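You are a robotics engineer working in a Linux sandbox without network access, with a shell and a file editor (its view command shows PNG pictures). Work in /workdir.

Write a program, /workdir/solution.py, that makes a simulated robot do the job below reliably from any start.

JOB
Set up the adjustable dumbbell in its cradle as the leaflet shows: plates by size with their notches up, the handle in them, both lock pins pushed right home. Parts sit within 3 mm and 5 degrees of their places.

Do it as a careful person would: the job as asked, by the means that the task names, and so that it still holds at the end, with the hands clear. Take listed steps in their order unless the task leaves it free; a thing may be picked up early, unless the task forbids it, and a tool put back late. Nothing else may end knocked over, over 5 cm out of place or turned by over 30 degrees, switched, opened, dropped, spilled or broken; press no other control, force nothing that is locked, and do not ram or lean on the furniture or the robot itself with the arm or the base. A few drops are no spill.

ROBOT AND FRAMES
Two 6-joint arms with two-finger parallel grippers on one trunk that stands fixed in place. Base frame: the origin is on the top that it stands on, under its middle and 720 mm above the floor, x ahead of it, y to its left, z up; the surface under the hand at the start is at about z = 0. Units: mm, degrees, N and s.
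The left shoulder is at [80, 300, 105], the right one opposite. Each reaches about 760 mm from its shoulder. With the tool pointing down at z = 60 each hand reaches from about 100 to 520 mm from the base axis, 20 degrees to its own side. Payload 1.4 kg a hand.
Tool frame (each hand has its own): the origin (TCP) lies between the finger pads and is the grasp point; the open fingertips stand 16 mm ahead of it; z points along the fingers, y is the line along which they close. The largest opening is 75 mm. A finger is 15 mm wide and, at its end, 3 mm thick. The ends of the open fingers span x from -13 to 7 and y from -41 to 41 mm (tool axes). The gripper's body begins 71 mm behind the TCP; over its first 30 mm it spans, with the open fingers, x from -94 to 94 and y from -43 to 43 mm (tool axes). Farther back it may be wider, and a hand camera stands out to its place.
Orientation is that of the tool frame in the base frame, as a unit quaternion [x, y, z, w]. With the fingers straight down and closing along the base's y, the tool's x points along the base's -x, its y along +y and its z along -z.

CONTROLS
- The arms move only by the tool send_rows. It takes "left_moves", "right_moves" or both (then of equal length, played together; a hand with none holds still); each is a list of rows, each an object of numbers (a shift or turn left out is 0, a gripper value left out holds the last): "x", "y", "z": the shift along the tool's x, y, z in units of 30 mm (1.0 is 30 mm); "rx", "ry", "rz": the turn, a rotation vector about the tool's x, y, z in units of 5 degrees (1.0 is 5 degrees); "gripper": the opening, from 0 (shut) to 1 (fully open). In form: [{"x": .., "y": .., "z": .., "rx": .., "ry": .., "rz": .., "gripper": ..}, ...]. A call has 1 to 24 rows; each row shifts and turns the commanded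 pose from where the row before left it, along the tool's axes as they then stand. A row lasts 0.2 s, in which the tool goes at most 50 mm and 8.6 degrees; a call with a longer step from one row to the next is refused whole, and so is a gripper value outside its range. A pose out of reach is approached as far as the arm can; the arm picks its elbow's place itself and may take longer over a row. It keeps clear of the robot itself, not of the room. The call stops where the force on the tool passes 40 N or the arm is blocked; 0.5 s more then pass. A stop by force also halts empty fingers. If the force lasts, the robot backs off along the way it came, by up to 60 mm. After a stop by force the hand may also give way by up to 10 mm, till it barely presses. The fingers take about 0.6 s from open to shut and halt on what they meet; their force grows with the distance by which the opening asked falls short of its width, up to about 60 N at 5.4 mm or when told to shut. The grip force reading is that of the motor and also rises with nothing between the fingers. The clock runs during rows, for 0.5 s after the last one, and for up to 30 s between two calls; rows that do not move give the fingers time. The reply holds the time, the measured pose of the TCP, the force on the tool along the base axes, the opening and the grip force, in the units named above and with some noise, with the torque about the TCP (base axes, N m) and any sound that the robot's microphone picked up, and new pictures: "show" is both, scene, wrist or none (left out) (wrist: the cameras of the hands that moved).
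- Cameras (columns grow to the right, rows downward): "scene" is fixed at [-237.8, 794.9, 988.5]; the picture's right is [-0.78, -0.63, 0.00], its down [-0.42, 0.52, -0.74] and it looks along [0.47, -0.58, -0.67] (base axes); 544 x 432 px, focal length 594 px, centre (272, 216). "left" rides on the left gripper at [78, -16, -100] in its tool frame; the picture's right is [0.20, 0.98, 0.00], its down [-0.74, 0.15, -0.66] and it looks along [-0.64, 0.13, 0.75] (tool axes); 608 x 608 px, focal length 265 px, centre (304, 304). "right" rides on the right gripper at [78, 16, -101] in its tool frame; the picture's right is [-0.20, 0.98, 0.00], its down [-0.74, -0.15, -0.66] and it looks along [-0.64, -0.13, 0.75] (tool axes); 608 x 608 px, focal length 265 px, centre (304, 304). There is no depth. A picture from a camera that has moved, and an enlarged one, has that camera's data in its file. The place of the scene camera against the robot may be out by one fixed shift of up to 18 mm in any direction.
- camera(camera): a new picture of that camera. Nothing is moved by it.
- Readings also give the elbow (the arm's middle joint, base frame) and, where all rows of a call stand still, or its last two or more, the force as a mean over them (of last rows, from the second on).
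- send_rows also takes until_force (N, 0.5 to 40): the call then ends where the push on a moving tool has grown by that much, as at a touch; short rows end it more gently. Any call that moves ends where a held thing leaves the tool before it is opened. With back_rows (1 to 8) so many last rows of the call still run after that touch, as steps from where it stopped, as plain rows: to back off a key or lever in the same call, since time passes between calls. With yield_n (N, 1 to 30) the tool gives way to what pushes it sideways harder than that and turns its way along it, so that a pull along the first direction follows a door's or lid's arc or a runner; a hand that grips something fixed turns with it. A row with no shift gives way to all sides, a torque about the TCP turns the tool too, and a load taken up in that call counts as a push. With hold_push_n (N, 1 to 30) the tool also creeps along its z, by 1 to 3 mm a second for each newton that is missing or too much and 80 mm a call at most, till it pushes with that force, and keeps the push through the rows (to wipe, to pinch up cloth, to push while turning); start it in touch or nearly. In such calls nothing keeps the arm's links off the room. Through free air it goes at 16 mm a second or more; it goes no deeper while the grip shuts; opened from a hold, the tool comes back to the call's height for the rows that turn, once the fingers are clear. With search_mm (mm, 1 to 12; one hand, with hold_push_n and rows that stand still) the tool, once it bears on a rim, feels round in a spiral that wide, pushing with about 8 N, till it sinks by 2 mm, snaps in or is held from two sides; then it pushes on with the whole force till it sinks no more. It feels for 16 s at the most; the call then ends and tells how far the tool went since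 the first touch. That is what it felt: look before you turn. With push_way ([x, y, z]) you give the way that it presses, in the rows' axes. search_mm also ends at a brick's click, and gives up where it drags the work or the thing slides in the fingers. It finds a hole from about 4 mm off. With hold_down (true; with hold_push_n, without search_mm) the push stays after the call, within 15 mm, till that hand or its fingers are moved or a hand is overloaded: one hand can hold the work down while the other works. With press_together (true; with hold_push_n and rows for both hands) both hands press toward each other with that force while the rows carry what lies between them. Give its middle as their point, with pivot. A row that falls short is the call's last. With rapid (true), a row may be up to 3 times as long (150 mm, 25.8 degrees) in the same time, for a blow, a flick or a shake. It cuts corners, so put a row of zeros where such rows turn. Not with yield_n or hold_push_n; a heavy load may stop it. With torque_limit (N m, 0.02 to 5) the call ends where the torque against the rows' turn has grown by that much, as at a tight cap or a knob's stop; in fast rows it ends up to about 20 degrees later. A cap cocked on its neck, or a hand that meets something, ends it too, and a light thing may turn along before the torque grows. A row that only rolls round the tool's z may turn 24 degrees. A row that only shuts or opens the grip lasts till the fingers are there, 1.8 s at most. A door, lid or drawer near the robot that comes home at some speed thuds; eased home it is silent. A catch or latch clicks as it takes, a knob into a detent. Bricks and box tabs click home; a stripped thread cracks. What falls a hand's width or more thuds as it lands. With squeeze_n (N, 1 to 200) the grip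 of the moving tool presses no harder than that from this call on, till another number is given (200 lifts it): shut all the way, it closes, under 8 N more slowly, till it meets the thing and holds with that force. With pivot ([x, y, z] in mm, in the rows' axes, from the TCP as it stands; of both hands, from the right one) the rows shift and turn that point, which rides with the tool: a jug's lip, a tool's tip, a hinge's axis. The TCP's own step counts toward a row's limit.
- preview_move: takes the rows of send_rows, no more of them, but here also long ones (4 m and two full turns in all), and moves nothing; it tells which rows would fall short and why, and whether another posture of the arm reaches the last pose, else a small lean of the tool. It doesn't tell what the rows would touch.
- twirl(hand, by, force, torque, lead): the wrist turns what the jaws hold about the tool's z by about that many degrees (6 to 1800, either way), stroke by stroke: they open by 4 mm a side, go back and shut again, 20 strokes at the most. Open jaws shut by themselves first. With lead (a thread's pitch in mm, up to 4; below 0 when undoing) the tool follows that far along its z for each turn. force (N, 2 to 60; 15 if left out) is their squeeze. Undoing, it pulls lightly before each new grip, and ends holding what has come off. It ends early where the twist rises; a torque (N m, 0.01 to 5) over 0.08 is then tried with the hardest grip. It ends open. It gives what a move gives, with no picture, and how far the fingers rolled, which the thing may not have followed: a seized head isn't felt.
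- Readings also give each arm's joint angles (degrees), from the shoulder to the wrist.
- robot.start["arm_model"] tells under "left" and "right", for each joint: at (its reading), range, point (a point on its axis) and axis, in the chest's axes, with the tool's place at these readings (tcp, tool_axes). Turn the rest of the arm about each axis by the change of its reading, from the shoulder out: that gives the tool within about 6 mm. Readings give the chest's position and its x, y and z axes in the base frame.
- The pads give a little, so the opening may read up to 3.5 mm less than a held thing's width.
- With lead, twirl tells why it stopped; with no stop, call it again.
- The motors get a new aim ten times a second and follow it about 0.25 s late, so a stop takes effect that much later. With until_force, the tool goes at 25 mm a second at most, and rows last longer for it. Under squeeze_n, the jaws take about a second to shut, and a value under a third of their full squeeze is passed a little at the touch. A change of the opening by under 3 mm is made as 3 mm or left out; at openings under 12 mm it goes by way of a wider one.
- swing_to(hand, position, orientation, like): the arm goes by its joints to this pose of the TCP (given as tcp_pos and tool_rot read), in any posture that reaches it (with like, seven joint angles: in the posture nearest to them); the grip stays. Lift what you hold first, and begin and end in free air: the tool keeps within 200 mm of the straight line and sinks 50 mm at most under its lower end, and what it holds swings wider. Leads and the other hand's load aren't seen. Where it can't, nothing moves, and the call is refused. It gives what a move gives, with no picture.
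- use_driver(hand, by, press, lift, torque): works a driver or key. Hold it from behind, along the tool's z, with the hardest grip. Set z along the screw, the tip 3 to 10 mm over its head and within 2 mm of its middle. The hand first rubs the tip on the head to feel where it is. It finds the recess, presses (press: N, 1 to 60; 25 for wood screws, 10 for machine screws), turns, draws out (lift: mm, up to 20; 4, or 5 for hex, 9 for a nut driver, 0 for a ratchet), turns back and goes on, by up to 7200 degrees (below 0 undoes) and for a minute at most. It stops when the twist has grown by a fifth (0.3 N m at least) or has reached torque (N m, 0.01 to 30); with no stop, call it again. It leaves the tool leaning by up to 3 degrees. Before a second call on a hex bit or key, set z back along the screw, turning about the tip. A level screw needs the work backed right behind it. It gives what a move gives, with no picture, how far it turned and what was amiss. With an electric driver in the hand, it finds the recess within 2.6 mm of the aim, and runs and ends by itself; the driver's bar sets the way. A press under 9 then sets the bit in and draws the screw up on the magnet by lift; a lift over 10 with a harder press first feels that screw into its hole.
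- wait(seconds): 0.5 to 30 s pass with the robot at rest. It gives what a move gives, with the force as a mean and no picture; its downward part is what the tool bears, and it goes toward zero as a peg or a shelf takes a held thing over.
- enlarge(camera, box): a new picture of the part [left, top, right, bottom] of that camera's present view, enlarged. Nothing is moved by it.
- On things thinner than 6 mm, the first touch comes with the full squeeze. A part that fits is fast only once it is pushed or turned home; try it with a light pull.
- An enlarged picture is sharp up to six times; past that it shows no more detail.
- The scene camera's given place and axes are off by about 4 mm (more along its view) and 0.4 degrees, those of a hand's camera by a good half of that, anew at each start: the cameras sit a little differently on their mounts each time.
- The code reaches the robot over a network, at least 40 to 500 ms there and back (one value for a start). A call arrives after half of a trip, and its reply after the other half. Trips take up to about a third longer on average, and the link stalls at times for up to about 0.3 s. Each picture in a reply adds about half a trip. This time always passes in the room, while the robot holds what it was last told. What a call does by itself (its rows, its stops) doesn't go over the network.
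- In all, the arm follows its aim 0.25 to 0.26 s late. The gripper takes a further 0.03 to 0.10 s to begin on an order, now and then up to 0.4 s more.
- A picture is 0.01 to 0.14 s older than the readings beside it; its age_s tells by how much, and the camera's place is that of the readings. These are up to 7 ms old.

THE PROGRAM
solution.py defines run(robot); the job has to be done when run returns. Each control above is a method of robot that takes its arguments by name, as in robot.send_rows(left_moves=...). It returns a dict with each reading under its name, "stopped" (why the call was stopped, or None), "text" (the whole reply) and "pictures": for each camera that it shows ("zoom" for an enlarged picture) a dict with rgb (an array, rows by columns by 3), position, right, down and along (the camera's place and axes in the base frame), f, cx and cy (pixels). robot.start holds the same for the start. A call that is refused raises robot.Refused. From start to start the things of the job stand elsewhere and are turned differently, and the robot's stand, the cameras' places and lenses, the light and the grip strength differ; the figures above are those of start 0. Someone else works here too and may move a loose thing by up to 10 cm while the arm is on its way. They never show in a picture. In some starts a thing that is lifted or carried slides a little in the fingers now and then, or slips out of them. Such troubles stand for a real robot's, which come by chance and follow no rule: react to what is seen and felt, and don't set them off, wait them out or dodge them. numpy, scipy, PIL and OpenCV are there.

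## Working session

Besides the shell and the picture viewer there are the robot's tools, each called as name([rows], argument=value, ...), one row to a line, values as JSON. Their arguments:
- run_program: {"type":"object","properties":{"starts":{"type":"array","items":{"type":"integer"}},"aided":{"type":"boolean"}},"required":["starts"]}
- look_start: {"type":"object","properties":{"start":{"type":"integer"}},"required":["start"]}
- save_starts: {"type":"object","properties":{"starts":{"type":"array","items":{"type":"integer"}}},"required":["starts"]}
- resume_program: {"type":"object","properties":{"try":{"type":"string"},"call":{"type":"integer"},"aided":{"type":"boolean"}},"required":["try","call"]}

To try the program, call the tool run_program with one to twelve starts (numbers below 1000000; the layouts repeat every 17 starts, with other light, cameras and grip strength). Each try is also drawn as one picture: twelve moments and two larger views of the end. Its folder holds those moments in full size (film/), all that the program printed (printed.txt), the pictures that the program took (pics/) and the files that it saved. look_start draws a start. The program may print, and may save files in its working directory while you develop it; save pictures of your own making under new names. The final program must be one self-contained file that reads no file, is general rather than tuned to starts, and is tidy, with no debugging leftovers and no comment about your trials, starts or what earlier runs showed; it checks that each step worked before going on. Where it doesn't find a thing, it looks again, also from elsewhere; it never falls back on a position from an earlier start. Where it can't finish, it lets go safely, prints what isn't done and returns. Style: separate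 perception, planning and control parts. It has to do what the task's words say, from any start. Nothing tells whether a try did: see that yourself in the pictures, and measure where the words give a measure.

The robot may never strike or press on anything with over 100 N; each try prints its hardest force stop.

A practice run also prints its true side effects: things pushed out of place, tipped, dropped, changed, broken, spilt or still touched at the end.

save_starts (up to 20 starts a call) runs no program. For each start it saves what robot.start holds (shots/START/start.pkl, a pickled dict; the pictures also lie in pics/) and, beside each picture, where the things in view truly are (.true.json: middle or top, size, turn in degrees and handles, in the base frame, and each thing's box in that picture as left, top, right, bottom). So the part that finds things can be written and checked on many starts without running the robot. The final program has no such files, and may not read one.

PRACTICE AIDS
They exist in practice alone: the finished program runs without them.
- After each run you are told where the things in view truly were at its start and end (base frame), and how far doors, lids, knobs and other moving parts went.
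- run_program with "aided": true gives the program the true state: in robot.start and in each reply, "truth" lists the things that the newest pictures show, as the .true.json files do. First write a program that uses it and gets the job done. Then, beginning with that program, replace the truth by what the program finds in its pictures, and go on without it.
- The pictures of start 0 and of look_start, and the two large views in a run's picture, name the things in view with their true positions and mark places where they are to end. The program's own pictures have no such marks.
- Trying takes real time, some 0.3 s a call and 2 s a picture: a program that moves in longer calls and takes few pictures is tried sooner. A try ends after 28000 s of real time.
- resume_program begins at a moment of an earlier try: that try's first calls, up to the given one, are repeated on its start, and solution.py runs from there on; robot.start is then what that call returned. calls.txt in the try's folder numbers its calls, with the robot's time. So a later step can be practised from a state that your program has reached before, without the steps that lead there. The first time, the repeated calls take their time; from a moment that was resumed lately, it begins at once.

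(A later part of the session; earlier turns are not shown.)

```bash
cd /workdir/dev; cat src/c_vision.py
```

```text
# ---------------------------------------------------------------------------------------------
# Perception: fitting shapes to the edges in a picture.
# ---------------------------------------------------------------------------------------------

Edges = namedtuple('Edges', 'points directions contrast')    # in the shape's own frame
Fit = namedtuple('Fit', 'pose cov support count')             # pose in the camera's frame


class View:
    """One picture with its camera's data."""

    def __init__(self, picture):
        self.rgb = np.ascontiguousarray(picture['rgb'])
        self.f = float(picture['f'])
        self.centre = np.array([picture['cx'], picture['cy']], float) - 0.5
        axes = np.c_[picture['right'], picture['down'], picture['along']]
        self.reported = pose(picture['position'], Rotation.from_matrix(axes).as_matrix())
        self.size = np.array(self.rgb.shape[1::-1])
        self.pose, self.doubt = self.reported, np.zeros((6, 6))     # the camera's place, once it is better known
        self.fingers, self.shares = [], None
        self.free = np.ones(self.rgb.shape[:2], bool)
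        self.tone = np.log(cv2.GaussianBlur(self.rgb.astype(np.float32), (0, 0), 0.7) + 12)

    def pixels(self, points):
        return points[..., :2] / np.maximum(points[..., 2:], 1e-3) * self.f + self.centre

    def rays(self, pixels):
        return np.c_[(pixels - self.centre) / self.f, np.ones(len(pixels))]

    def across(self, points, directions):
        """Unit vectors in the picture at right angles to the edges."""
        along = self.pixels(points + 0.1 * directions) - self.pixels(points)
        along /= np.linalg.norm(along, axis=-1, keepdims=True) + 1e-12
        return along[..., ::-1] * [-1, 1]

    def sees(self, points):
        px = self.pixels(points)
        inside = (points[:, 2] > 20) & (px > 4).all(1) & (px < self.size - 5).all(1)
        inside[inside] = self.free[px[inside, 1].astype(int), px[inside, 0].astype(int)]
        return inside

    def cover(self, *point_sets, margin=1):
        """The part of the picture that the hulls of these sets of points cover."""
        mask = np.zeros(self.free.shape, np.uint8)
        for points in point_sets:
            hull = cv2.convexHull(np.int32(np.clip(self.pixels(points), -5000, 5000)))
            cv2.fillConvexPoly(mask, hull, 1)
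            cv2.polylines(mask, [hull], True, 1, 2 * margin)
        return mask > 0

    def outline(self, bodies, margin, colours=COLOURS):
        """The part of the picture that these bodies cover with their pieces of these colours."""
        pieces = [apply(T, corners) for shape, T in bodies for corners, colour in shape.pieces if colour in colours]
        return self.cover(*[corners for corners in pieces if corners[:, 2].min() > 10], margin=margin)

    def add_hand(self, tool, opening):
        """Notes the fingers and rules out their body; tool is the tool's pose in the camera's frame."""
        self.fingers = [(shape, tool @ shift(y=side * opening / 2)) for side, shape in FINGERS.items()]
        body = [(x, y, z) for x in (-94, 0) for y in (-80, 80) for z in (-55, -120)]
        self.free &= ~self.cover(apply(tool, body), margin=5)

    def dull(self, points):
        """Within this hull, darkens all that stands out from a plain ground, so that glints make no edges."""
        ground = np.log(cv2.medianBlur(self.rgb, 61).astype(np.float32) + 12)
        strange = np.clip(np.linalg.norm(self.tone - ground, axis=2) / 0.15 - 0.4, 0, 1) * self.cover(points)
        self.tone += strange[..., None] * (ground - 0.5 - self.tone)


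def seen_from(view, bodies):
    return [(shape, inv(view.pose) @ T) for shape, T in bodies]


def read_at(image, pixels):
    px = pixels.astype(np.float32)
    return cv2.remap(image, px[..., 0], px[..., 1], cv2.INTER_LINEAR, borderMode=cv2.BORDER_REPLICATE)


def trace_bodies(bodies, rays):
    depth, normal = np.full(len(rays), np.inf), np.zeros((len(rays), 3))
    tone = np.tile(np.log(COLOURS['table']), (len(rays), 1))
    ways = rays / np.linalg.norm(rays, axis=1)[:, None]
    for shape, T in bodies:
        passing = np.flatnonzero(np.linalg.norm(np.cross(ways, apply(T, shape.middle)), axis=1) < shape.radius)
        if len(passing):
            d, n, t = shape.trace(T, rays[passing])
            nearer = d < depth[passing]
            hit = passing[nearer]
            depth[hit], normal[hit], tone[hit] = d[nearer], n[nearer], t[nearer]
    return depth, normal, tone


def visible_edges(view, shape, T, others, spacing):
    """The edge points that should show, each with the step in tone expected across it."""
    points, directions = shape.edge_points(spacing)
    bodies = [(shape, T), *others, *view.fingers]
    P = apply(T, points)
    stretch = np.linalg.norm(np.cross(P, directions @ T[:3, :3].T), axis=1) / np.linalg.norm(P, axis=1)
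    keep = np.flatnonzero(view.sees(P) & (np.arange(len(P)) * 0.618 % 1 < 1.2 * stretch))     # evenly in the picture
    P = apply(T, points[keep])
    front = trace_bodies(bodies, P / P[:, 2:])[0] > P[:, 2] - 0.3
    keep, P = keep[front], P[front]
    across = view.across(P, directions[keep] @ T[:3, :3].T)
    up = -view.reported[:3, :3].T @ [0, 0, -1]
    tones, clear = [], np.ones(len(P), bool)
    for side in (-1, 1):
        rays = view.rays(view.pixels(P) + side * across * 0.25 * view.f / P[:, 2:])
        depth, normal, tone = trace_bodies(bodies, rays)
        behind = np.minimum(depth - P[:, 2], 15)
        adjoining = np.abs(((rays * (P[:, 2] + behind)[:, None] - P) * normal).sum(1)) < 0.05
        behind[adjoining & np.isfinite(depth)] = 0
        light = np.where(np.isfinite(depth), 0.35 * (normal @ up) - 0.015 * np.maximum(behind - 2, 0), 0.35)
        tones.append(tone + light[:, None])
        clear &= behind > -3
    contrast = tones[1] - tones[0]
    clear &= np.linalg.norm(contrast, axis=1) > 0.25
    return Edges(points[keep[clear]], directions[keep[clear]], contrast[clear])


def nearest_edges(view, edges, T, reach):
    """For each edge point: the offset to the picture's edge, its weight and its rate with T's twist."""
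    P = apply(T, edges.points)
    across = view.across(P, edges.directions @ T[:3, :3].T)
    steps = np.arange(-reach - 1.5, reach + 1.6, 0.5)
    line = view.pixels(P)[:, None] + steps[:, None] * across[:, None]
    along = (across[:, ::-1] * [1, -1])[:, None]
    profile = sum(read_at(view.tone, line + k * along) for k in (-1.5, 0, 1.5)) / 3
    way = edges.contrast / np.linalg.norm(edges.contrast, axis=1)[:, None]
    profile = np.einsum('nkc,nc->nk', profile, way)
    slope, steps = profile[:, 2:] - profile[:, :-2], steps[1:-1]
    inner = slope[:, 1:-1]
    peaks = (inner >= slope[:, :-2]) & (inner > slope[:, 2:]) & (inner > 0)
    merit = np.where(peaks, inner * np.exp(-(steps[1:-1] / reach) ** 2), 0)
    row, best = np.arange(len(P)), merit.argmax(1) + 1
    a, b, c = slope[row, best - 1], slope[row, best], slope[row, best + 1]
    offset = steps[best] + 0.25 * np.clip((a - c) / np.minimum(a - 2 * b + c, -1e-6), -1, 1)
    weight = np.where(merit.max(1) > 0, np.clip((b - 0.02) / 0.08, 0, 1), 0)
    pull = np.c_[across, -(across * P[:, :2]).sum(1) / P[:, 2]] * view.f / P[:, 2:] @ T[:3, :3]
    return offset, weight, np.c_[pull, np.cross(edges.points, pull) * RAD]


EDGE_NOISE = 2.0     # px; far above a single point's scatter, as neighbours err together


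def refine(view, shape, T, prior, cov, others, reaches, spacing=3.0):
    """Pulls the pose T onto the picture's edges, held by the prior pose and its covariance."""
    hold = np.linalg.inv(cov)
    for k, reach in enumerate(reaches):
        if k % 2 == 0:
            edges = visible_edges(view, shape, T, others, spacing)
        if len(edges.points) < 12:
            return Fit(T, cov, 0.0, 0)
        offset, weight, rate = nearest_edges(view, edges, T, reach)
        away, step = to_twist(inv(prior) @ T), np.zeros(6)
        for _ in range(6):
            w = weight / (1 + ((offset - rate @ step) / (0.4 * reach)) ** 2) ** 2 / EDGE_NOISE ** 2
            information = rate.T @ (rate * w[:, None]) + hold
            step = np.linalg.solve(information, rate.T @ (w * offset) - hold @ away)
        T = T @ from_twist(step)
    support = np.mean(weight * np.exp(-((offset - rate @ step) / 1.2) ** 2))
    return Fit(T, np.linalg.inv(information), float(support), len(offset))


def search(view, edges, T, cov, rng, keep):
    """Poses drawn round T, bred on ever sharper pictures; returns the best few that differ."""
    root = np.linalg.cholesky(cov)
    P = apply(T, edges.points)
    across = view.across(P, edges.directions @ T[:3, :3].T)
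    strength = np.linalg.norm(edges.contrast, axis=1)
    rate = nearest_edges(view, edges, T, 1)[2] @ root
    reach = np.sqrt((rate ** 2).sum(1).mean())
    stiffness = rate.T @ rate / len(rate)
    draws = rng.standard_normal((6000, 6)) * 1.2
    for blur in [b for b in (16, 11, 8, 5.5, 4, 2.8) if b < reach / 2] + [2, 1.4]:
        odds = strength ** (3 if blur > 3 else 1)
        use = rng.choice(len(P), 140, p=odds / odds.sum())
        twists = draws @ root.T
        turned = Rotation.from_rotvec(twists[:, 3:], degrees=True).as_matrix()
        moved = edges.points[use] @ turned.transpose(0, 2, 1) + twists[:, None, :3]
        px = view.pixels(apply(T, moved))
        image = cv2.GaussianBlur(view.tone, (0, 0), 0.6 * blur)
        step = read_at(image, px + 0.8 * blur * across[use]) - read_at(image, px - 0.8 * blur * across[use])
        along = np.einsum('pnc,nc->pn', step, edges.contrast[use] / strength[use, None])
        astray = np.sqrt(np.maximum((step ** 2).sum(2) - along ** 2, 0))
        inside = ((px > 0) & (px < view.size)).all(2)
        agreement = np.tanh(2 * (along - 0.7 * astray) / strength[use]) * inside
        merit = agreement.mean(1) - 0.004 * (draws ** 2).sum(1)
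        best = draws[np.argsort(-merit)[:60]]
        jitter = np.linalg.cholesky(np.linalg.inv(stiffness / (0.7 * blur) ** 2 + 4 * np.eye(6)))
        draws = np.vstack([best, best[rng.integers(60, size=2400)] + rng.standard_normal((2400, 6)) @ jitter.T])
    chosen = []
    for draw in best:
        if all((draw - other) @ stiffness @ (draw - other) > 9 for other in chosen):
            chosen.append(draw)
    return [T @ from_twist(root @ draw) for draw in chosen[:keep]]


def locate(view, shape, prior, cov, others=(), enough=0.6, tries=2):
    """Where a shape lies in the camera's frame, given a prior pose and the covariance of its twist."""
    best = refine(view, shape, prior, prior, cov, others, (5, 4, 3, 2, 2))
    rng = np.random.default_rng(0)
    for _ in range(tries):
        if best.support >= enough:
            break
        edges = visible_edges(view, shape, prior, others, 3.0)
        if len(edges.points) < 12:
            break
        for start in search(view, edges, prior, cov, rng, 3):
            fit = refine(view, shape, start, prior, cov, others, (5, 4, 3, 3, 2, 2))
            best = max(best, fit, key=lambda f: f.support)
    return best


def sight(view, shape, guess, cov, others=(), enough=0.5):
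    """Like locate, but all poses are given in the frame that the view's pose is given in."""
    fit = locate(view, shape, inv(view.pose) @ guess, cov, seen_from(view, others), enough)
    return fit._replace(pose=view.pose @ fit.pose)
```

```bash
cd /workdir/dev; cat src/d_finding.py
```

```text
# ---------------------------------------------------------------------------------------------
# Perception: finding things anywhere on the bench by their colours and outlines.
# ---------------------------------------------------------------------------------------------

# How each colour shows against the bench, in log tones: lightness and its spread, tint (r, g, b) and its spread.
LOOKS = dict(table=(-0.1, 0.3, (-0.01, 0, 0.01), 0.04), wood=(-1.0, 0.5, (0.16, -0.01, -0.15), 0.07),
             grey=(-0.85, 0.4, (-0.095, -0.03, 0.125), 0.045), black=(-1.35, 0.35, (-0.06, -0.03, 0.09), 0.05),
             steel=(-0.3, 0.35, (-0.1, -0.02, 0.12), 0.04), red=(-1.1, 0.45, (0.5, -0.3, -0.2), 0.14),
             blue=(-1.1, 0.45, (-0.44, -0.12, 0.56), 0.12), orange=(-0.75, 0.3, (0.7, -0.05, -0.65), 0.12),
             yellow=(-0.6, 0.3, (0.47, 0.33, -0.8), 0.16))
NEUTRALS = ('grey', 'black', 'steel')


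def ground_tone(view):
    """The tone of the bench, taken from the lighter part of what lies below the camera."""
    pixels = np.indices(view.free.shape)[::-1, ::4, ::4].reshape(2, -1).T
    rays = view.rays(pixels)
    downward = rays @ view.reported[2, :3] < -0.45 * np.linalg.norm(rays, axis=1)
    tones = view.tone[::4, ::4].reshape(-1, 3)[downward & view.free[::4, ::4].ravel()]
    light = tones.mean(1)
    return np.median(tones[(light >= np.percentile(light, 60)) & (light <= np.percentile(light, 90))], axis=0)


def colour_shares(view):
    """For each colour, a map of how likely each pixel is to show it."""
    tone = view.tone - ground_tone(view)
    light = tone.mean(2)
    tint = tone - light[..., None]
    odds = {colour: np.exp(-((light - mean) / sigma) ** 2 / 2 - ((tint - hue) ** 2).sum(2) / blur ** 2 / 2) / blur
            for colour, (mean, sigma, hue, blur) in LOOKS.items()}
    total = sum(odds.values()) + 0.1
    shares = {colour: share / total for colour, share in odds.items()}
    neutral = sum(shares[colour] for colour in NEUTRALS)
    return dict(shares, grey=neutral, steel=neutral, black=shares['black'] + 0.8 * shares['grey'])


class Evidence:
    """Maps of what speaks for (1) or against (-1) each colour of a kind; 0 where something known is in the way."""

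    def __init__(self, view, kind, known):
        view.shares = shares = view.shares or colour_shares(view)
        self.view, self.kind, self.maps = view, kind, {}
        clear = view.free & ~view.outline(view.fingers, 6)
        for colour in {colour for _, colour in kind.blocks.pieces}:
            taken = view.outline(seen_from(view, known), 1, NEUTRALS if colour in NEUTRALS else [colour])
            against = 0.4 * (1 - shares[colour]) + 0.6 * shares['table']
            self.maps[colour] = np.float32((shares[colour] * ~taken - against) * clear)

    def sampled(self, poses):
        """A quick measure for many poses: the mean evidence at points within the thing."""
        points, colours = self.kind.blocks.inner_points
        points = apply(inv(self.view.pose) @ poses, points)
        px = self.view.pixels(points)
        inside = ((px > 0) & (px < self.view.size - 1)).all(2) & (points[..., 2] > 20)
        values = np.zeros(inside.shape, np.float32)
        for colour, evidence in self.maps.items():
            values[:, colours == colour] = read_at(evidence, px[:, colours == colour])
        return (values * inside).mean(1)

    def summed(self, poses):
        """For each pose, the sum of the evidence within the thing's outline, and that outline's area."""
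        poses, sums, areas = inv(self.view.pose) @ poses, np.zeros(len(poses)), np.zeros(len(poses))
        for colour, evidence in self.maps.items():
            pieces = [np.int32(np.clip(self.view.pixels(apply(poses, corners)), -3000, 3000) + 0.5)
                      for corners, shade in self.kind.blocks.pieces if shade == colour]
            corners = np.concatenate(pieces, axis=1)
            low, high = np.maximum(corners.min(1), 0), np.minimum(corners.max(1) + 1, self.view.size)
            for k in np.flatnonzero((high > low).all(1)):
                patch = evidence[low[k, 1]:high[k, 1], low[k, 0]:high[k, 0]]
                mask = np.zeros(patch.shape, np.uint8)
                for piece in pieces:
                    cv2.fillConvexPoly(mask, cv2.convexHull(piece[k] - low[k]), 1)
                area = cv2.countNonZero(mask)
                sums[k] += cv2.mean(patch, mask)[0] * area
                areas[k] += area
        return sums, areas

    def mean(self, T):
        total, area = self.summed(T[None])
        return total[0] / max(area[0], 1)


def breed(merit_of, poses, sigmas, rounds=8, brood=160):
    """Improves on the poses by ever smaller random shifts and turns (along the bench's axes); returns the best."""
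    rng, merit = np.random.default_rng(0), merit_of(poses)
    for k in range(rounds):
        best = np.argsort(-merit)[:max(3, 16 - 2 * k)]
        parents = poses[rng.choice(best, brood)]
        steps = rng.standard_normal((brood, 6)) * sigmas * 0.78 ** k * (rng.random((brood, 6)) < 0.7)
        children = from_twist(steps * [0, 0, 0, 1, 1, 1]) @ parents
        children[:, :3, 3] = parents[:, :3, 3] + steps[:, :3]
        poses, merit = np.concatenate([poses[best], children]), np.r_[merit[best], merit_of(children)]
    return poses[merit.argmax()]


def likely_poses(evidence, places, count):
    """The best few resting poses of a kind, starting from the given places on the bench."""
    view, kind = evidence.view, evidence.kind
    places = np.c_[places, np.full(len(places), kind.height)]
    places = places[view.sees(apply(inv(view.pose), places))]
    px = view.pixels(apply(inv(view.pose), places)).astype(int)
    nearby = cv2.blur(np.maximum(evidence.maps[kind.colour], 0), (31, 31))
    places = places[nearby[px[:, 1], px[:, 0]] > 0.06][:30000]
    if not len(places):
        return []
    poses = np.array([from_twist(np.c_[places, np.tile([0, 0, yaw], (len(places), 1))])
                      for yaw in np.arange(-kind.period / 2, kind.period / 2, 7.5)])
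    fitting = np.array([evidence.sampled(turned) for turned in poses])
    poses, fitting = poses[fitting > 0.1], fitting[fitting > 0.1]
    found = []
    while len(found) < count and len(poses):
        near = np.linalg.norm(poses[:, :2, 3] - poses[fitting.argmax(), :2, 3], axis=1) < kind.shape.radius * 0.7
        starts = poses[near][np.argsort(-fitting[near])[:300]]
        found.append(breed(lambda tried: evidence.summed(tried)[0], starts, [7, 7, 0, 0, 0, 7]))
        poses, fitting = poses[~near], fitting[~near]
    return sorted(found, key=lambda T: -evidence.summed(T[None])[0][0])


def confirm(evidence, guess, known):
    """The thing's pose if its edges and its colours bear the guess out, else None."""
    if evidence.mean(guess) < 0.12:
        return None
    view = evidence.view
    cov = carried(inv(guess), view.doubt) + spread(3, 3, 2.5, 1, 1, 3)
    fit = sight(view, evidence.kind.shape, guess, cov, known, enough=0.4)
    return fit.pose if fit.support > 0.33 and fit.count > 25 and evidence.mean(fit.pose) > 0.15 else None


def find_near(view, kind, guess, sigmas, known):
    """The pose of a thing that should lie about at the guess, or None."""
    evidence = Evidence(view, kind, known)
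    return confirm(evidence, breed(lambda tried: evidence.summed(tried)[0], guess[None], sigmas, 6, 100), known)


def find_all(view, kind, places, known):
    """Poses of things of a kind that rest on the bench in view, other than the known bodies."""
    known, found = list(known), []
    for guess in likely_poses(Evidence(view, kind, known), places, 5):
        place = confirm(Evidence(view, kind, known), guess, known)
        if place is not None:
            found.append(place)
            known.append((kind.shape, place))
    return found
```

```bash
cd /workdir/dev; cat src/e_control.py
```

```text
# ---------------------------------------------------------------------------------------------
# Control. Poses are given in the cradle's frame; each arm learns from its pictures of the
# cradle where it stands in that frame and by how much its joint readings are off.
# ---------------------------------------------------------------------------------------------

LEFT, RIGHT = 1, -1                                              # also the signs of the cradle's two ends
SIDE_NAMES = {LEFT: 'left', RIGHT: 'right'}
JOINTS = [0, 1, 3, 4, 5, 6]                                      # the readings that belong to a joint
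FRICTION = np.array([0.3, 0.65, 0.62, 0.45, 0.52, 0.45])        # a moving joint's lag, degrees
STIFFNESS = np.array([80, 80, 80, 10, 10, 10]) * 1000 * RAD      # N mm for each degree
FULL_OPENING = 75.0
ROWS_PER_CALL = 24

OFFSETS, MOUNT, STAND, PLAY = slice(0, 6), slice(6, 12), slice(12, 18), slice(18, 24)
CALIBRATION_SIGMA = np.r_[2, 2, 2, 5, 3, 3, 1.5, 1.5, 1.5, 0.2, 0.2, 0.2, 30, 30, 2, 0.2, 0.2, 10, [0.15] * 6]


class Chain:
    """An arm's joints, as the robot describes them."""

    def __init__(self, model, chest):
        self.at = np.array(model['at'])[JOINTS]
        self.limits = np.array(model['range'])[JOINTS]
        self.points = apply(chest, np.array(model['point'])[JOINTS])
        axes = np.array(model['axis'])[JOINTS] @ chest[:3, :3].T
        self.axes = axes / np.linalg.norm(axes, axis=1)[:, None]
        self.home = chest @ pose(model['tcp'], Rotation.from_matrix(np.transpose(model['tool_axes'])).as_matrix())

    def forward(self, q):
        """The tool's pose, and its shift and turn for each degree of each joint."""
        turns = Rotation.from_rotvec(self.axes * (q - self.at)[:, None], degrees=True).as_matrix()
        T, points, axes = np.eye(4), [], []
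        for point, axis, R in zip(self.points, self.axes, turns):
            points.append(apply(T, point))
            axes.append(T[:3, :3] @ axis)
            T = T @ pose(point - R @ point, R)
        T = T @ self.home
        return T, np.c_[np.cross(axes, T[:3, 3] - points) * RAD, axes].T

    def inverse(self, goal, q, limits=None):
        """Joint angles for a pose; at a limit the tool's position counts for more than its turn."""
        low, high = (-np.inf, np.inf) if limits is None else limits.T
        weight = np.repeat([1, 0.4], 3)
        for _ in range(30):
            T, rates = self.forward(q)
            miss = weight * np.r_[goal[:3, 3] - T[:3, 3], to_twist(goal @ inv(T))[3:]]
            rates = weight[:, None] * rates
            wish = np.linalg.lstsq(rates, miss, rcond=1e-5)[0]
            step = np.clip(q + wish, low, high) - q
            free = np.abs(step - wish) < 1e-9
            step[free] = np.linalg.lstsq(rates[:, free], miss - rates[:, ~free] @ step[~free], rcond=1e-5)[0]
            q = np.clip(q + step / max(1, np.abs(step).max() / 20), low, high)
            if np.abs(step).max() < 1e-3:
                break
        return q


class Calibration:
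    """A Kalman filter over joint offsets, the camera's mount, the arm's stand and the joints' play."""

    def __init__(self, chain, mount):
        self.chain, self.nominal_mount = chain, mount
        self.restart(np.eye(4))

    def restart(self, cradle):
        """Begins anew from a rough pose of the cradle in the base frame."""
        self.cradle, self.state, self.cov = cradle, np.zeros(24), np.diag(CALIBRATION_SIGMA ** 2)

    @property
    def base(self):
        """The pose of the robot's base."""
        return inv(self.cradle @ from_twist(self.state[STAND]))

    @property
    def mount(self):
        return self.nominal_mount @ from_twist(self.state[MOUNT])

    def tool(self, q, state=None):
        x = self.state if state is None else state
        return inv(self.cradle @ from_twist(x[STAND])) @ self.chain.forward(q + x[OFFSETS] + x[PLAY])[0]

    def joints(self, tool, near):
        error = self.state[OFFSETS] + self.state[PLAY]
        limits = self.chain.limits + [4, -4] + error[:, None]
        return self.chain.inverse(self.cradle @ from_twist(self.state[STAND]) @ tool, near + error, limits) - error

    def camera(self, q, state=None):
        x = self.state if state is None else state
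        return self.tool(q, x) @ self.nominal_mount @ from_twist(x[MOUNT])

    def rates(self, q, state):
        """The twist that the cradle seems to make in the picture for each number of the state."""
        here = self.camera(q, state)
        return np.array([to_twist(here @ inv(self.camera(q, state + d))) for d in np.eye(24) * 0.01]).T / 0.01

    def loosen(self):
        """Forgets the play, which changes with each move, and lets the offsets drift."""
        self.cov[PLAY, :] = self.cov[:, PLAY] = 0
        self.cov[PLAY, PLAY] = np.diag(CALIBRATION_SIGMA[PLAY] ** 2)
        self.cov[OFFSETS, OFFSETS] += np.eye(6) * 0.03 ** 2

    def doubt(self, q):
        rates = self.rates(q, self.state)
        return rates @ self.cov @ rates.T

    def learn(self, q, fit):
        prior = self.state.copy()
        prior[PLAY] = 0
        x = prior
        for _ in range(3):
            rates = self.rates(q, x)
            gain = self.cov @ rates.T @ np.linalg.inv(rates @ self.cov @ rates.T + fit.cov)
            x = prior + gain @ (to_twist(self.camera(q, x) @ fit.pose) + rates @ (x - prior))
        self.state, self.cov = x, self.cov - gain @ rates @ self.cov

    def learn_pad_plane(self, seen):
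        """A plate, seen at this pose from the camera, lies in the tool's middle plane: that shows the mount."""
        def off_plane(x):
            T = self.nominal_mount @ from_twist(x[MOUNT]) @ seen
            return np.r_[T[1, 3], T[[0, 2], 1] / RAD]
        miss = off_plane(self.state)
        rates = np.array([off_plane(self.state + d) - miss for d in np.eye(24) * 0.01]).T / 0.01
        gain = self.cov @ rates.T @ np.linalg.inv(rates @ self.cov @ rates.T + np.diag([0.6, 1.0, 1.0]) ** 2)
        self.state, self.cov = self.state - gain @ miss, self.cov - gain @ rates @ self.cov


def between(a, b, part):
    turned = to_twist(inv(a) @ b)[3:] * part
    return pose(a[:3, 3] + (b[:3, 3] - a[:3, 3]) * part, (a @ turn(*turned))[:3, :3])


def sample_path(stops, pace):
    """One pose for each row along straight lines through the stops, easing in and out."""
    steps = [to_twist(inv(a) @ b) for a, b in zip(stops, stops[1:])]
    marks = np.cumsum([0] + [max(np.linalg.norm(s[:3]), 5 * np.linalg.norm(s[3:]), 1e-3) for s in steps])
    count = int(np.ceil(marks[-1] / pace)) + 3
    speed = np.minimum(1, np.minimum((np.arange(count) + 1) / 2, (count - np.arange(count)) ** 2 / 12))
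    places = np.interp(np.cumsum(speed) / speed.sum() * marks[-1], marks, np.arange(len(stops)))
    legs = np.minimum(places.astype(int), len(steps) - 1)
    return [between(stops[k], stops[k + 1], place - k) for k, place in zip(legs, places)]


class Arm:
    """Moves one hand. Its joints lag by their friction and sag under a load, so it aims past its goal."""

    def __init__(self, robot, sign):
        start, side = robot.start, SIDE_NAMES[sign]
        self.robot, self.sign, self.side = robot, sign, side
        self.chain = Chain(start['arm_model'][side], pose(start['chest position'], np.transpose(start['chest axes'])))
        self.read(start)
        self.wide = View(start['pictures'][side])
        self.calibration = Calibration(self.chain, inv(self.chain.forward(self.q)[0]) @ self.wide.reported)
        self.aim, self.bias = self.q.copy(), np.zeros(6)
        self.bear()

    def read(self, reply):
        get = lambda name: reply[f'{self.side}_{name}']
        tcp = pose(get('tcp_pos'), Rotation.from_quat(get('tool_rot')).as_matrix())
        self.q = self.chain.inverse(tcp, np.array(get('joint angles'))[JOINTS])
        self.width, self.force = get('width'), np.array(get('contact_force'))
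        beyond = f'{self.side} hand out of reach' in reply['text']
        self.stopped = reply['stopped'] or ('out of reach' if beyond else None)

    @property
    def tool(self):
        return self.calibration.tool(self.q)

    def bear(self, point=(0, 0, 0), force=(0, 0, 0)):
        """Notes the force that is to act on the hand from now on, at a point in the tool's frame."""
        self.load = np.array(point, float), self.calibration.cradle[:3, :3] @ force

    def sag(self, q):
        """How far the joints yield to the load."""
        (T, rates), (point, force) = self.chain.forward(q), self.load
        return np.r_[force / RAD, np.cross(T[:3, :3] @ point, force)] @ rates / STIFFNESS

    def send(self, rows, **options):
        self.read(self.robot.send_rows(**{f'{self.side}_moves': rows}, **options))

    def move(self, *stops, pace=25.0, opening=None, free=True, **options):
        """Goes through the stops; returns False if the robot stopped it. A free move touches nothing."""
        begin, q = self.q, self.q
        lean = np.clip((self.aim - self.bias + self.sag(q) - q) / FRICTION, -1, 1)
        aims = []
        for tool in sample_path([self.tool, *stops], pace):
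            ahead = self.calibration.joints(tool, q)
            lean = np.clip(lean + (ahead - q) / 0.02, -1, 1)
            q = ahead
            aims.append(np.clip(q + self.bias - self.sag(q) + FRICTION * lean, *(self.chain.limits + [1, -1]).T))
        if not self.follow(aims, opening, **options):
            return False
        if free:
            slack = self.aim + self.sag(self.q) - self.q
            sliding = (np.abs(self.q - begin) > 0.15) & (np.abs(lean) == 1)
            self.bias += np.where(sliding, 0.6 * (slack - FRICTION * lean - self.bias), 0)
            self.bias = np.clip(self.bias, slack - 1.2 * FRICTION, slack + 1.2 * FRICTION)
        return True

    def follow(self, aims, opening=None, **options):
        rows, T = [], self.chain.forward(self.aim)[0]
        for aim in aims:
            goal = self.chain.forward(aim)[0]
            whole = to_twist(inv(T) @ goal)
            pieces = int(max(np.linalg.norm(whole[:3]) / 48, np.linalg.norm(whole[3:]) / 8.2)) + 1
            for piece in range(pieces, 0, -1):
                ahead = between(T, goal, 1 / piece)
                twist = to_twist(inv(T) @ ahead) / np.repeat([30, 5], 3)
                rows.append(dict(zip(('x', 'y', 'z', 'rx', 'ry', 'rz'), twist.tolist())))
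                T = ahead
        if opening is not None:
            rows[0]['gripper'] = opening / FULL_OPENING
        for k in range(0, len(rows), ROWS_PER_CALL):
            self.send(rows[k:k + ROWS_PER_CALL], **options)
            if self.stopped:
                self.aim, self.bias = self.q - self.sag(self.q), np.zeros(6)
                return False
        self.aim = aims[-1]
        return True

    def relax(self):
        """Takes back the push that the arm has built up against whatever it touches."""
        rest = self.q + self.bias - self.sag(self.q)
        self.follow([(self.aim + rest) / 2, rest, rest])

    def grip(self, opening, squeeze=200):
        self.send([{'gripper': opening / FULL_OPENING}], squeeze_n=squeeze)

    def look(self, points=None):
        """A new picture, with the hand's own fingers noted in it; enlarged round the points if any are given."""
        if points is None:
            view = self.wide = View(self.robot.camera(camera=self.side)['pictures'][self.side])
        else:
            size = self.wide.size
            px = np.clip(self.wide.pixels(apply(inv(self.calibration.camera(self.q)), points)), 0, size)
            half = int(np.clip(np.ptp(px, axis=0).max() / 2 + 10, 55, size.min() / 2))
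            middle = np.clip((px.min(0) + px.max(0)) / 2, half, size - half).astype(int)
            box = np.r_[middle - half, middle + half].tolist()
            view = View(self.robot.enlarge(camera=self.side, box=box)['pictures']['zoom'])
        self.q = self.chain.inverse(view.reported @ inv(self.calibration.nominal_mount), self.q)
        self.calibration.loosen()
        self.place_view(view)
        return view

    def place_view(self, view):
        view.pose, view.doubt = self.calibration.camera(self.q), self.calibration.doubt(self.q)
        view.add_hand(inv(self.calibration.mount), self.width)

    def orient(self, view, cradle, others=(), least=0.3):
        """Corrects the calibration and the view's pose by the cradle; returns whether it showed."""
        fit = locate(view, cradle, inv(view.pose), 2 * view.doubt, seen_from(view, others), max(least, 0.42))
        if fit.support < least or fit.count < 100:
            return False
        self.calibration.learn(self.q, fit)
        self.place_view(view)
        return True

    @property
    def fingers(self):
        return [(shape, self.tool @ shift(y=side * self.width / 2)) for side, shape in FINGERS.items()]
```

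```bash
cd /workdir/dev; cat src/f_planning.py | head -420
```

```text
# ---------------------------------------------------------------------------------------------
# Planning: the job's steps. Each one looks before it acts and checks what it has done.
# ---------------------------------------------------------------------------------------------

TRAVEL_HEIGHT = 160.0            # of an empty hand's TCP, clear of all plates
PLATE_TOPS = AXIS_HEIGHT + max(PLATE_RADIUS.values())
ATTEMPTS = 5
WORK_AREA = np.mgrid[60:540:4, -520:521:4].reshape(2, -1).T.astype(float)     # in the base frame
# Where a hand looks from, as (fingertips, yaw, pitch) for the left hand; the right one mirrors them.
FIRST_LOOKOUTS = [((345, 110, 150), 0, 15), ((345, 210, 150), 0, 15), ((270, 110, 150), 0, 15),
                  ((420, 150, 150), 0, 22), ((345, 330, 150), 0, 15), ((190, 200, 150), 0, 15)]      # base frame
LOOKOUTS = dict(behind=((90, 275, 165), 0, 22), far_behind=((100, 370, 165), 10, 25), beside=((10, 260, 160), 0, 15),
                before=((-100, 270, 150), 0, 12), middle=((-130, 70, 150), -60, 12), near=((-190, 150, 150), -30, 15),
                over=((60, 70, 175), -20, 25), across=((-70, 300, 155), -70, 15), outside=((-90, 380, 160), 10, 15))


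class Trouble(Exception):
    """A step did not go as meant."""


class Thing:
    def __init__(self, kind, place):
        self.kind, self.pose = kind, place


class Hold:
    """A thing in a hand: its pose in the tool's frame, and where it was taken from."""

    def __init__(self, arm, thing):
        self.arm, self.thing, self.origin = arm, thing, thing.pose
        self.inhand = inv(arm.tool) @ thing.pose

    @property
    def pose(self):
        return self.arm.tool @ self.inhand


def hand_pose(tip, yaw=0.0, pitch=0.0, tilt=0.0):
    """The tool's pose by its fingertips. Pitch points them away from the camera, tilt away from the robot."""
    down = pose(R=np.diag([-1.0, 1.0, -1.0]))
    return shift(*tip) @ turn(y=-tilt) @ turn(z=yaw) @ turn(y=-pitch) @ down @ shift(z=-FINGERTIP)


def at_height(T, z):
    return shift(z=z - T[2, 3]) @ T


def facing_ahead(T, period=180):
    """Of the poses that look alike, the one that is turned least."""
    return shift(*T[:3, 3]) @ turn(z=wrapped(heading(T), period) - heading(T)) @ pose(R=T[:3, :3])


def box_corners(middle, halves):
    return middle + (np.indices((2, 2, 2)).reshape(3, -1).T * 2 - 1) * halves


def slot_pose(end, slot):
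    return shift(0, end * (FIRST_DIVIDER + SLOT_PITCH * (slot + 0.5)), AXIS_HEIGHT)


def pin_home(end):
    face = slot_pose(LEFT, 5)[1, 3] + PLATE_THICKNESS / 2
    return turn(z=90 - 90 * end) @ shift(0, face, AXIS_HEIGHT - HOLE_DROP)


class Workplace:
    """Both arms and what is known of the things, with the skills that all steps share."""

    def __init__(self, robot):
        self.arms = {sign: Arm(robot, sign) for sign in SIDE_NAMES}
        self.cradle = CRADLE.shape       # with all that has been put into it
        self.loose = []
        self.hold = None
        self.busy = set()                # the arms that are not parked

    # Moving

    def go(self, arm, *stops, **options):
        done = arm.move(*stops, **options)
        if self.hold and self.hold.arm is arm:
            self.hold.thing.pose = self.hold.pose
            self.check_grip()
        if not done:
            raise Trouble(f'the {arm.side} arm was stopped: {arm.stopped}')

    def carry(self, *places, **options):
        """Takes the held thing through these poses."""
        self.go(self.hold.arm, *[place @ inv(self.hold.inhand) for place in places], **options)

    def travel(self, arm, goal, opening=None):
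        """Takes an empty hand up, across and down to the goal."""
        self.busy.add(arm)
        stops = [at_height(T, max(T[2, 3], TRAVEL_HEIGHT)) for T in (arm.tool, goal)]
        if np.linalg.norm(to_twist(inv(arm.tool) @ goal)[3:]) > 100:
            stops.insert(1, hand_pose((stops[0][:3, 3] + stops[1][:3, 3]) / 2, 0, 20))
        if arm.tool[2, 3] < TRAVEL_HEIGHT - 25:
            self.go(arm, stops.pop(0), pace=20)
        self.go(arm, *stops, goal, pace=30, opening=opening)

    def park(self, arm):
        """Takes a hand up out of the way, to where it overlooks the cradle's other end."""
        self.travel(arm, hand_pose((-20, arm.sign * 170, 230), -60 * arm.sign, 55, 20), FULL_OPENING)
        self.busy.discard(arm)
        self.observe(arm)

    def use(self, side):
        """The arm of this side, with the other one out of its way."""
        if self.arms[-side] in self.busy:
            self.park(self.arms[-side])
        return self.arms[side]

    # Looking

    def bodies(self, but=None):
        return [(thing.kind.shape, thing.pose) for thing in self.loose if thing is not but]

    def around(self, thing=None):
        """All that may hide the thing."""
        return [(self.cradle, np.eye(4)), *self.bodies(thing)]

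    def observe(self, arm, points=None):
        view = arm.look(points)
        arm.orient(view, self.cradle, self.bodies() + self.arms[-arm.sign].fingers)
        return view

    def go_to_lookout(self, side, lookout, frame=np.eye(4)):
        (x, y, z), yaw, pitch = lookout
        arm = self.use(side)
        self.travel(arm, frame @ hand_pose((x, side * y, z), side * yaw, pitch), FULL_OPENING)
        return arm

    def take_bearings(self, side):
        """Finds the cradle and calibrates the arm by several views of it."""
        for lookout in FIRST_LOOKOUTS:
            self.arms[side].calibration.restart(np.eye(4))
            arm = self.go_to_lookout(side, lookout)
            view = arm.look()
            for guess in likely_poses(Evidence(view, CRADLE, []), WORK_AREA[::3], 2):
                arm.calibration.restart(facing_ahead(guess))
                arm.place_view(view)
                if arm.orient(view, self.cradle, least=0.42):
                    if self.calibrate(side):
                        return
                    break
        arm.calibration.restart(np.eye(4))
        self.busy.discard(arm)
        raise Trouble('the cradle was not found')

    def calibrate(self, side):
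        arm, good = self.arms[side], 0
        for tip, yaw, pitch in [((-20, 60, 115), -20, 15), ((-20, 110, 145), -80, 20), ((20, 140, 145), 15, 20)]:
            self.go(arm, hand_pose(np.multiply(tip, [1, side, 1]), side * yaw, pitch))
            good += arm.orient(arm.look(), self.cradle, least=0.4)
        return good >= 2

    def take_stock(self, arm, view, kinds):
        """Notes the things of these kinds that show in the view and are not known yet."""
        places = apply(arm.calibration.base, np.c_[WORK_AREA, np.zeros(len(WORK_AREA))])[:, :2]
        places = places[(np.abs(places) > [60, 178]).any(1)]
        for kind in kinds:
            for place in find_all(view, kind, places, self.around()):
                if all(np.linalg.norm(place[:2, 3] - thing.pose[:2, 3]) > 15 for thing in self.loose):
                    self.loose.append(Thing(kind, facing_ahead(place, kind.period)))

    def find(self, kind, sides, first):
        """A thing of the kind on one of these sides; looks from the named lookout first, then from all."""
        def known():
            things = [thing for thing in self.loose
                      if thing.kind is kind and any(side * thing.pose[1, 3] > -60 for side in sides)]
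            return min(things, key=lambda thing: abs(thing.pose[1, 3]), default=None)
        for side in sides:
            for name in sorted(LOOKOUTS, key=lambda name: name != first):
                if not known():
                    arm = self.go_to_lookout(side, LOOKOUTS[name])
                    self.take_stock(arm, self.observe(arm), PLATES.values() if kind in PLATES.values() else [kind])
        if not known():
            raise Trouble(f'no {kind.name} was found')
        return known()

    def follow_up(self, arm, thing, slack):
        """Looks again at a thing on the bench; if it is gone, looks round for it and gives up this go."""
        view = self.observe(arm)
        place = find_near(view, thing.kind, thing.pose, np.multiply(slack, [1, 1, 0, 0, 0, 0.7]), self.around(thing))
        if place is None or np.linalg.norm(place[:2, 3] - thing.pose[:2, 3]) > 6 * slack:
            self.loose.remove(thing)
            self.take_stock(arm, view, [thing.kind])
            raise Trouble(f'the {thing.kind.name} is not where it was')
        thing.pose = place

    def observe_slot(self, arm, plate):
        return self.observe(arm, np.r_[box_corners((0, plate[1, 3], DIVIDER_TOP), (58, 30, 0)),
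                                       box_corners(plate[:3, 3], (40, 8, 40))])

    def measure(self, arm, thing, guess):
        """A plate's pose over the cradle: its face as the other hand sees it, its edge as this hand does."""
        shape, others = thing.kind.shape, self.around(thing)
        view = self.observe(self.arms[-arm.sign], box_corners((0, guess[1, 3], 90), (110, 40, 100)))
        face = sight(view, shape, guess, spread(6, 1, 6, 0.7, 10, 0.7), others + arm.fingers)
        view = self.observe_slot(arm, guess)
        if face.support < 0.3:
            return sight(view, shape, guess, spread(2, 2, 2, 1, 3, 1), others)
        return sight(view, shape, face.pose, spread(0.8, 2, 0.8, 1.5, 0.7, 1.5), others)

    # Holding

    def pick(self, arm, thing, grasp, opening, heights):
        """Comes down on a thing by stages, looking at each, and grips it."""
        self.travel(arm, shift(z=heights[0]) @ levelled(thing.pose) @ grasp, opening)
        self.follow_up(arm, thing, 5)
        for height in heights[1:]:
            self.go(arm, shift(z=height) @ levelled(thing.pose) @ grasp, pace=12)
            self.follow_up(arm, thing, 2)
        self.go(arm, levelled(thing.pose) @ grasp, pace=10)
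        arm.grip(0)
        if abs(arm.width - thing.kind.grip_width + 1) > 3:
            arm.grip(opening)
            raise Trouble(f'the grip missed the {thing.kind.name}')
        self.hold = Hold(arm, thing)
        arm.bear(self.hold.inhand[:3, 3], (0, 0, -thing.kind.weight))

    def check_grip(self):
        arm, thing = self.hold.arm, self.hold.thing
        if arm.stopped:
            arm.grip(0)
        if arm.width < thing.kind.grip_width - 5:
            self.loose.remove(thing)
            self.hold = None
            arm.bear()
            raise Trouble(f'the {thing.kind.name} slipped out of the fingers')

    def look_at_held(self, cov, view=None):
        """Measures anew how the held thing lies in the fingers."""
        hold = self.hold
        view = view or self.observe(hold.arm)
        self.note_held(sight(view, hold.thing.kind.shape, hold.pose, cov, self.around(hold.thing), enough=0.42))

    def note_held(self, fit):
        hold = self.hold
        if fit.support > 0.25:
            hold.inhand = inv(hold.arm.tool) @ fit.pose
        hold.thing.pose = hold.pose

    def release(self, opening):
        """Lets go of the held thing, with no push left on it."""
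        arm = self.hold.arm
        arm.bear()
        arm.relax()
        arm.grip(opening)
        self.hold = None

    def settle(self, thing, place, fit, tolerance):
        """Counts a thing as part of the cradle if it shows at its place."""
        if fit.support < 0.25:
            self.loose.remove(thing)
            raise Trouble(f'the {thing.kind.name} does not show at its place')
        thing.pose = fit.pose
        if (np.abs(to_twist(inv(place) @ fit.pose)) > tolerance).any():
            raise Trouble(f'the {thing.kind.name} does not sit right')
        self.loose.remove(thing)
        self.cradle = self.cradle.joined(thing.kind.shape, place)


def seat_plate(work, colour, end, slot):
    kind, radius, place = PLATES[colour], PLATE_RADIUS[colour], slot_pose(end, slot)
    arm = work.use(end)
    if not work.hold:
        thing = work.find(kind, [end], 'behind')
        work.pick(arm, thing, hand_pose((-19, 0, radius - 12), 0, 20), 27, (137 - 2 * radius, 20))
    hold = work.hold
    thing = hold.thing
    leaning, high = turn(y=-12), PLATE_TOPS + 10 + 1.05 * radius
    hover = DIVIDER_TOP + radius - AXIS_HEIGHT + 8
    work.carry(shift(z=25) @ hold.pose, at_height(levelled(hold.pose), high) @ leaning, pace=20)
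    work.carry(at_height(shift(y=-4 * end) @ place, high) @ leaning)
    work.carry(shift(0, -4 * end, hover + 14) @ place, pace=15)

    def miss(closely=False):
        if closely:
            work.note_held(work.measure(arm, thing, hold.pose))
        else:
            work.look_at_held(spread(0.7, 1, 0.7, 1, 0.7, 1), work.observe_slot(arm, hold.pose))
        return to_twist(inv(place) @ hold.pose)

    miss(closely=True)
    arm.calibration.learn_pad_plane(inv(arm.calibration.mount) @ hold.inhand)
    for k in range(4):
        work.carry(shift(z=hover - 2 * k) @ place, pace=6)
        off = miss()
        if abs(off[0]) < 2.5 and abs(off[1]) < 0.7:
            break
    # The fingers must stay above the outer neighbour, so the plate drops the last bit by itself.
    drop = 2 if slot == 5 else 8 if slot == SLOTS[colour][0] else 14
    work.carry(shift(z=drop) @ place, pace=5, free=False)
    off = miss(closely=True)
    for aside in np.array([-2, 2, -3, 3]) * np.sign(off[1]):
        if off[2] < drop + 4.5:
            break
        work.carry(shift(0, aside, drop) @ place, pace=2, free=False)
        off = miss(closely=True)
    if off[2] > drop + 4.5 or abs(off[1]) > 4:
        raise Trouble(f'the {kind.name} does not go into its slot')
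    work.release(16)
    work.go(arm, at_height(arm.tool, 150), pace=15)
    thing.pose = place
    work.settle(thing, place, work.measure(arm, thing, place), [3.5, 3, 3, 4, 4, 4])


def seat_handle(work):
    place = shift(z=AXIS_HEIGHT)
    if not work.hold:
        thing = work.find(HANDLE, [RIGHT, LEFT], 'middle')
        side = LEFT if (inv(work.arms[RIGHT].calibration.base) @ thing.pose)[1, 3] > 70 else RIGHT
        grasp = hand_pose((0, 0, 0), -90 * side, 8, 16) @ shift(z=FINGERTIP - 3)
        work.pick(work.use(side), thing, grasp, 60, (100, 50))
    hold = work.hold
    arm, thing = hold.arm, hold.thing
    side = arm.sign
    watcher = work.arms[-side]
    work.carry(at_height(levelled(hold.pose), PLATE_TOPS + COLLAR_RADIUS + 16), pace=12)
    work.look_at_held(spread(2, 2, 2, 3, 3, 2))
    work.travel(watcher, hand_pose((0, -side * 235, 215), 90 * side, 35, 18), FULL_OPENING)
    work.carry(at_height(place, PLATE_TOPS + COLLAR_RADIUS + 14), pace=15)

    def miss():
        """The other hand's camera has the better view of the handle and the cradle together."""
        work.look_at_held(spread(1, 1, 1, 3, 1, 1))
        view = work.observe(watcher)
        fit = sight(view, HANDLE.shape, hold.pose, spread(2, 2, 1.5, 0.7, 1, 0.7), work.around(thing) + arm.fingers, 0.45)
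        return to_twist(inv(place) @ (fit.pose if fit.support > 0.28 else hold.pose))

    def bring(height, aside=0.0, **options):
        """Moves the handle by as much as it was last seen to be off."""
        goal = shift(0, aside, height) @ place
        work.go(arm, goal @ inv(place @ from_twist(off)) @ arm.tool, **options)
        return miss()

    def steer(height, across, along, aside=0.0):
        nonlocal off
        for k in (3, 2, 1, 0):
            off = bring(height + k, aside, pace=6)
            if abs(off[0]) + abs(off[5]) * RAD * 160 < across and abs(off[1] - aside) < along:
                break

    off = miss()
    steer(98, 4, 2)
    steer(64, 1.8, 2)
    for aside in (0, 0, 1, -1, 2, -2):
        steer(28, 3, 0.7, aside)
        off = bring(10, aside, pace=5, free=False)
        if off[2] < 14:
            break
    else:
        raise Trouble('the handle does not go down between the plates')
    off = bring(-4, pace=5, free=False)
    if off[2] > 4:
        raise Trouble('the handle does not go down into its seats')
    work.release(45)
    work.go(arm, shift(z=100) @ arm.tool, pace=15)
    thing.pose = place
    fit = sight(work.observe(arm), HANDLE.shape, place, spread(2, 1, 3, 1, 3, 1), work.around(thing))
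    work.settle(thing, place, fit, [3.5, 3, 3.5, 3, 4, 3])


def insert_pin(work, end):
    home = pin_home(end)
    if not work.hold:
        thing = work.find(PIN, [end], 'before')
        grasp = hand_pose((0, 13, 0), 90, -34) @ shift(z=5)
        work.pick(work.use(end), thing, grasp, 50, (90, 45, 15))
    hold = work.hold
    arm, thing = hold.arm, hold.thing
    work.carry(at_height(hold.pose, 60), pace=10)
    waiting = home @ shift(-55 * end, PIN_LENGTH + 60, 20)
    work.carry(waiting, pace=15)
    view = work.observe(arm)
    view.dull(apply(inv(view.pose) @ hold.pose, [(x, y, 0) for x in (-14, 14) for y in (-PIN_LENGTH - 25, -8)]))
    work.look_at_held(spread(2, 3, 3, 1.5, 0.1, 1.5), view)

    def bring(depth, aside=(0, 0), **options):
        """Aims the tip this deep into the hole; returns where it has got to."""
        work.carry(home @ shift(aside[0], PIN_LENGTH - depth, aside[1]), **options)
        work.observe(arm)
        x, y, z = apply(inv(home) @ hold.pose, [0, -PIN_LENGTH, 0])
        return -y, np.array([x, z])

    bring(-18, pace=12)
    for aside in [(0, 0), (0, 3), (0, -3), (3, 0), (-3, 0), (0, 6), (0, -6), (3, 4), (-3, 4), (3, -4), (-3, -4)]:
        for depth in (-9, -7, -5):
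            if np.linalg.norm(bring(depth, aside, pace=5)[1] - aside) < 1.2:
                break
        if bring(12, aside, pace=4, free=False)[0] > 6:
            break
    else:
        bring(-25, pace=8)
        raise Trouble('the pin does not find its hole')
    for depth in (40, 70, PIN_LENGTH):
        reached, _ = bring(depth, aside, pace=5, free=False)
    for push in (5, 10):
        arm.bear(hold.inhand[:3, 3], (0, end * push, 0))
        reached, _ = bring(PIN_LENGTH, aside, pace=5, free=False)
    work.release(40)
    work.go(arm, shift(0, end * 25, 25) @ arm.tool, pace=8)
    thing.pose = home
    fit = sight(work.observe(arm), PIN.shape, home, spread(0.7, 4, 0.7, 0.5, 0.1, 0.5), work.around(thing))
    work.settle(thing, home, fit, [3, 2, 3, 5, 5, 5])


def job_steps():
    """The leaflet's steps, as (what it does, function, arguments)."""
    names = SIDE_NAMES
    steps = [(f'find the cradle with the {names[side]} hand', Workplace.take_bearings, (side,)) for side in names]
    steps += [(f'seat a {colour} plate in slot {slot + 1} of the {names[end]} end', seat_plate, (colour, end, slot))
              for colour in PLATE_RADIUS for end in names for slot in SLOTS[colour]]
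    steps.append(('lay the handle in the plates', seat_handle, ()))
    return steps + [(f'push the {names[end]} lock pin home', insert_pin, (end,)) for end in names]


def attempt(work, step, arguments):
    for _ in range(ATTEMPTS):
        try:
```

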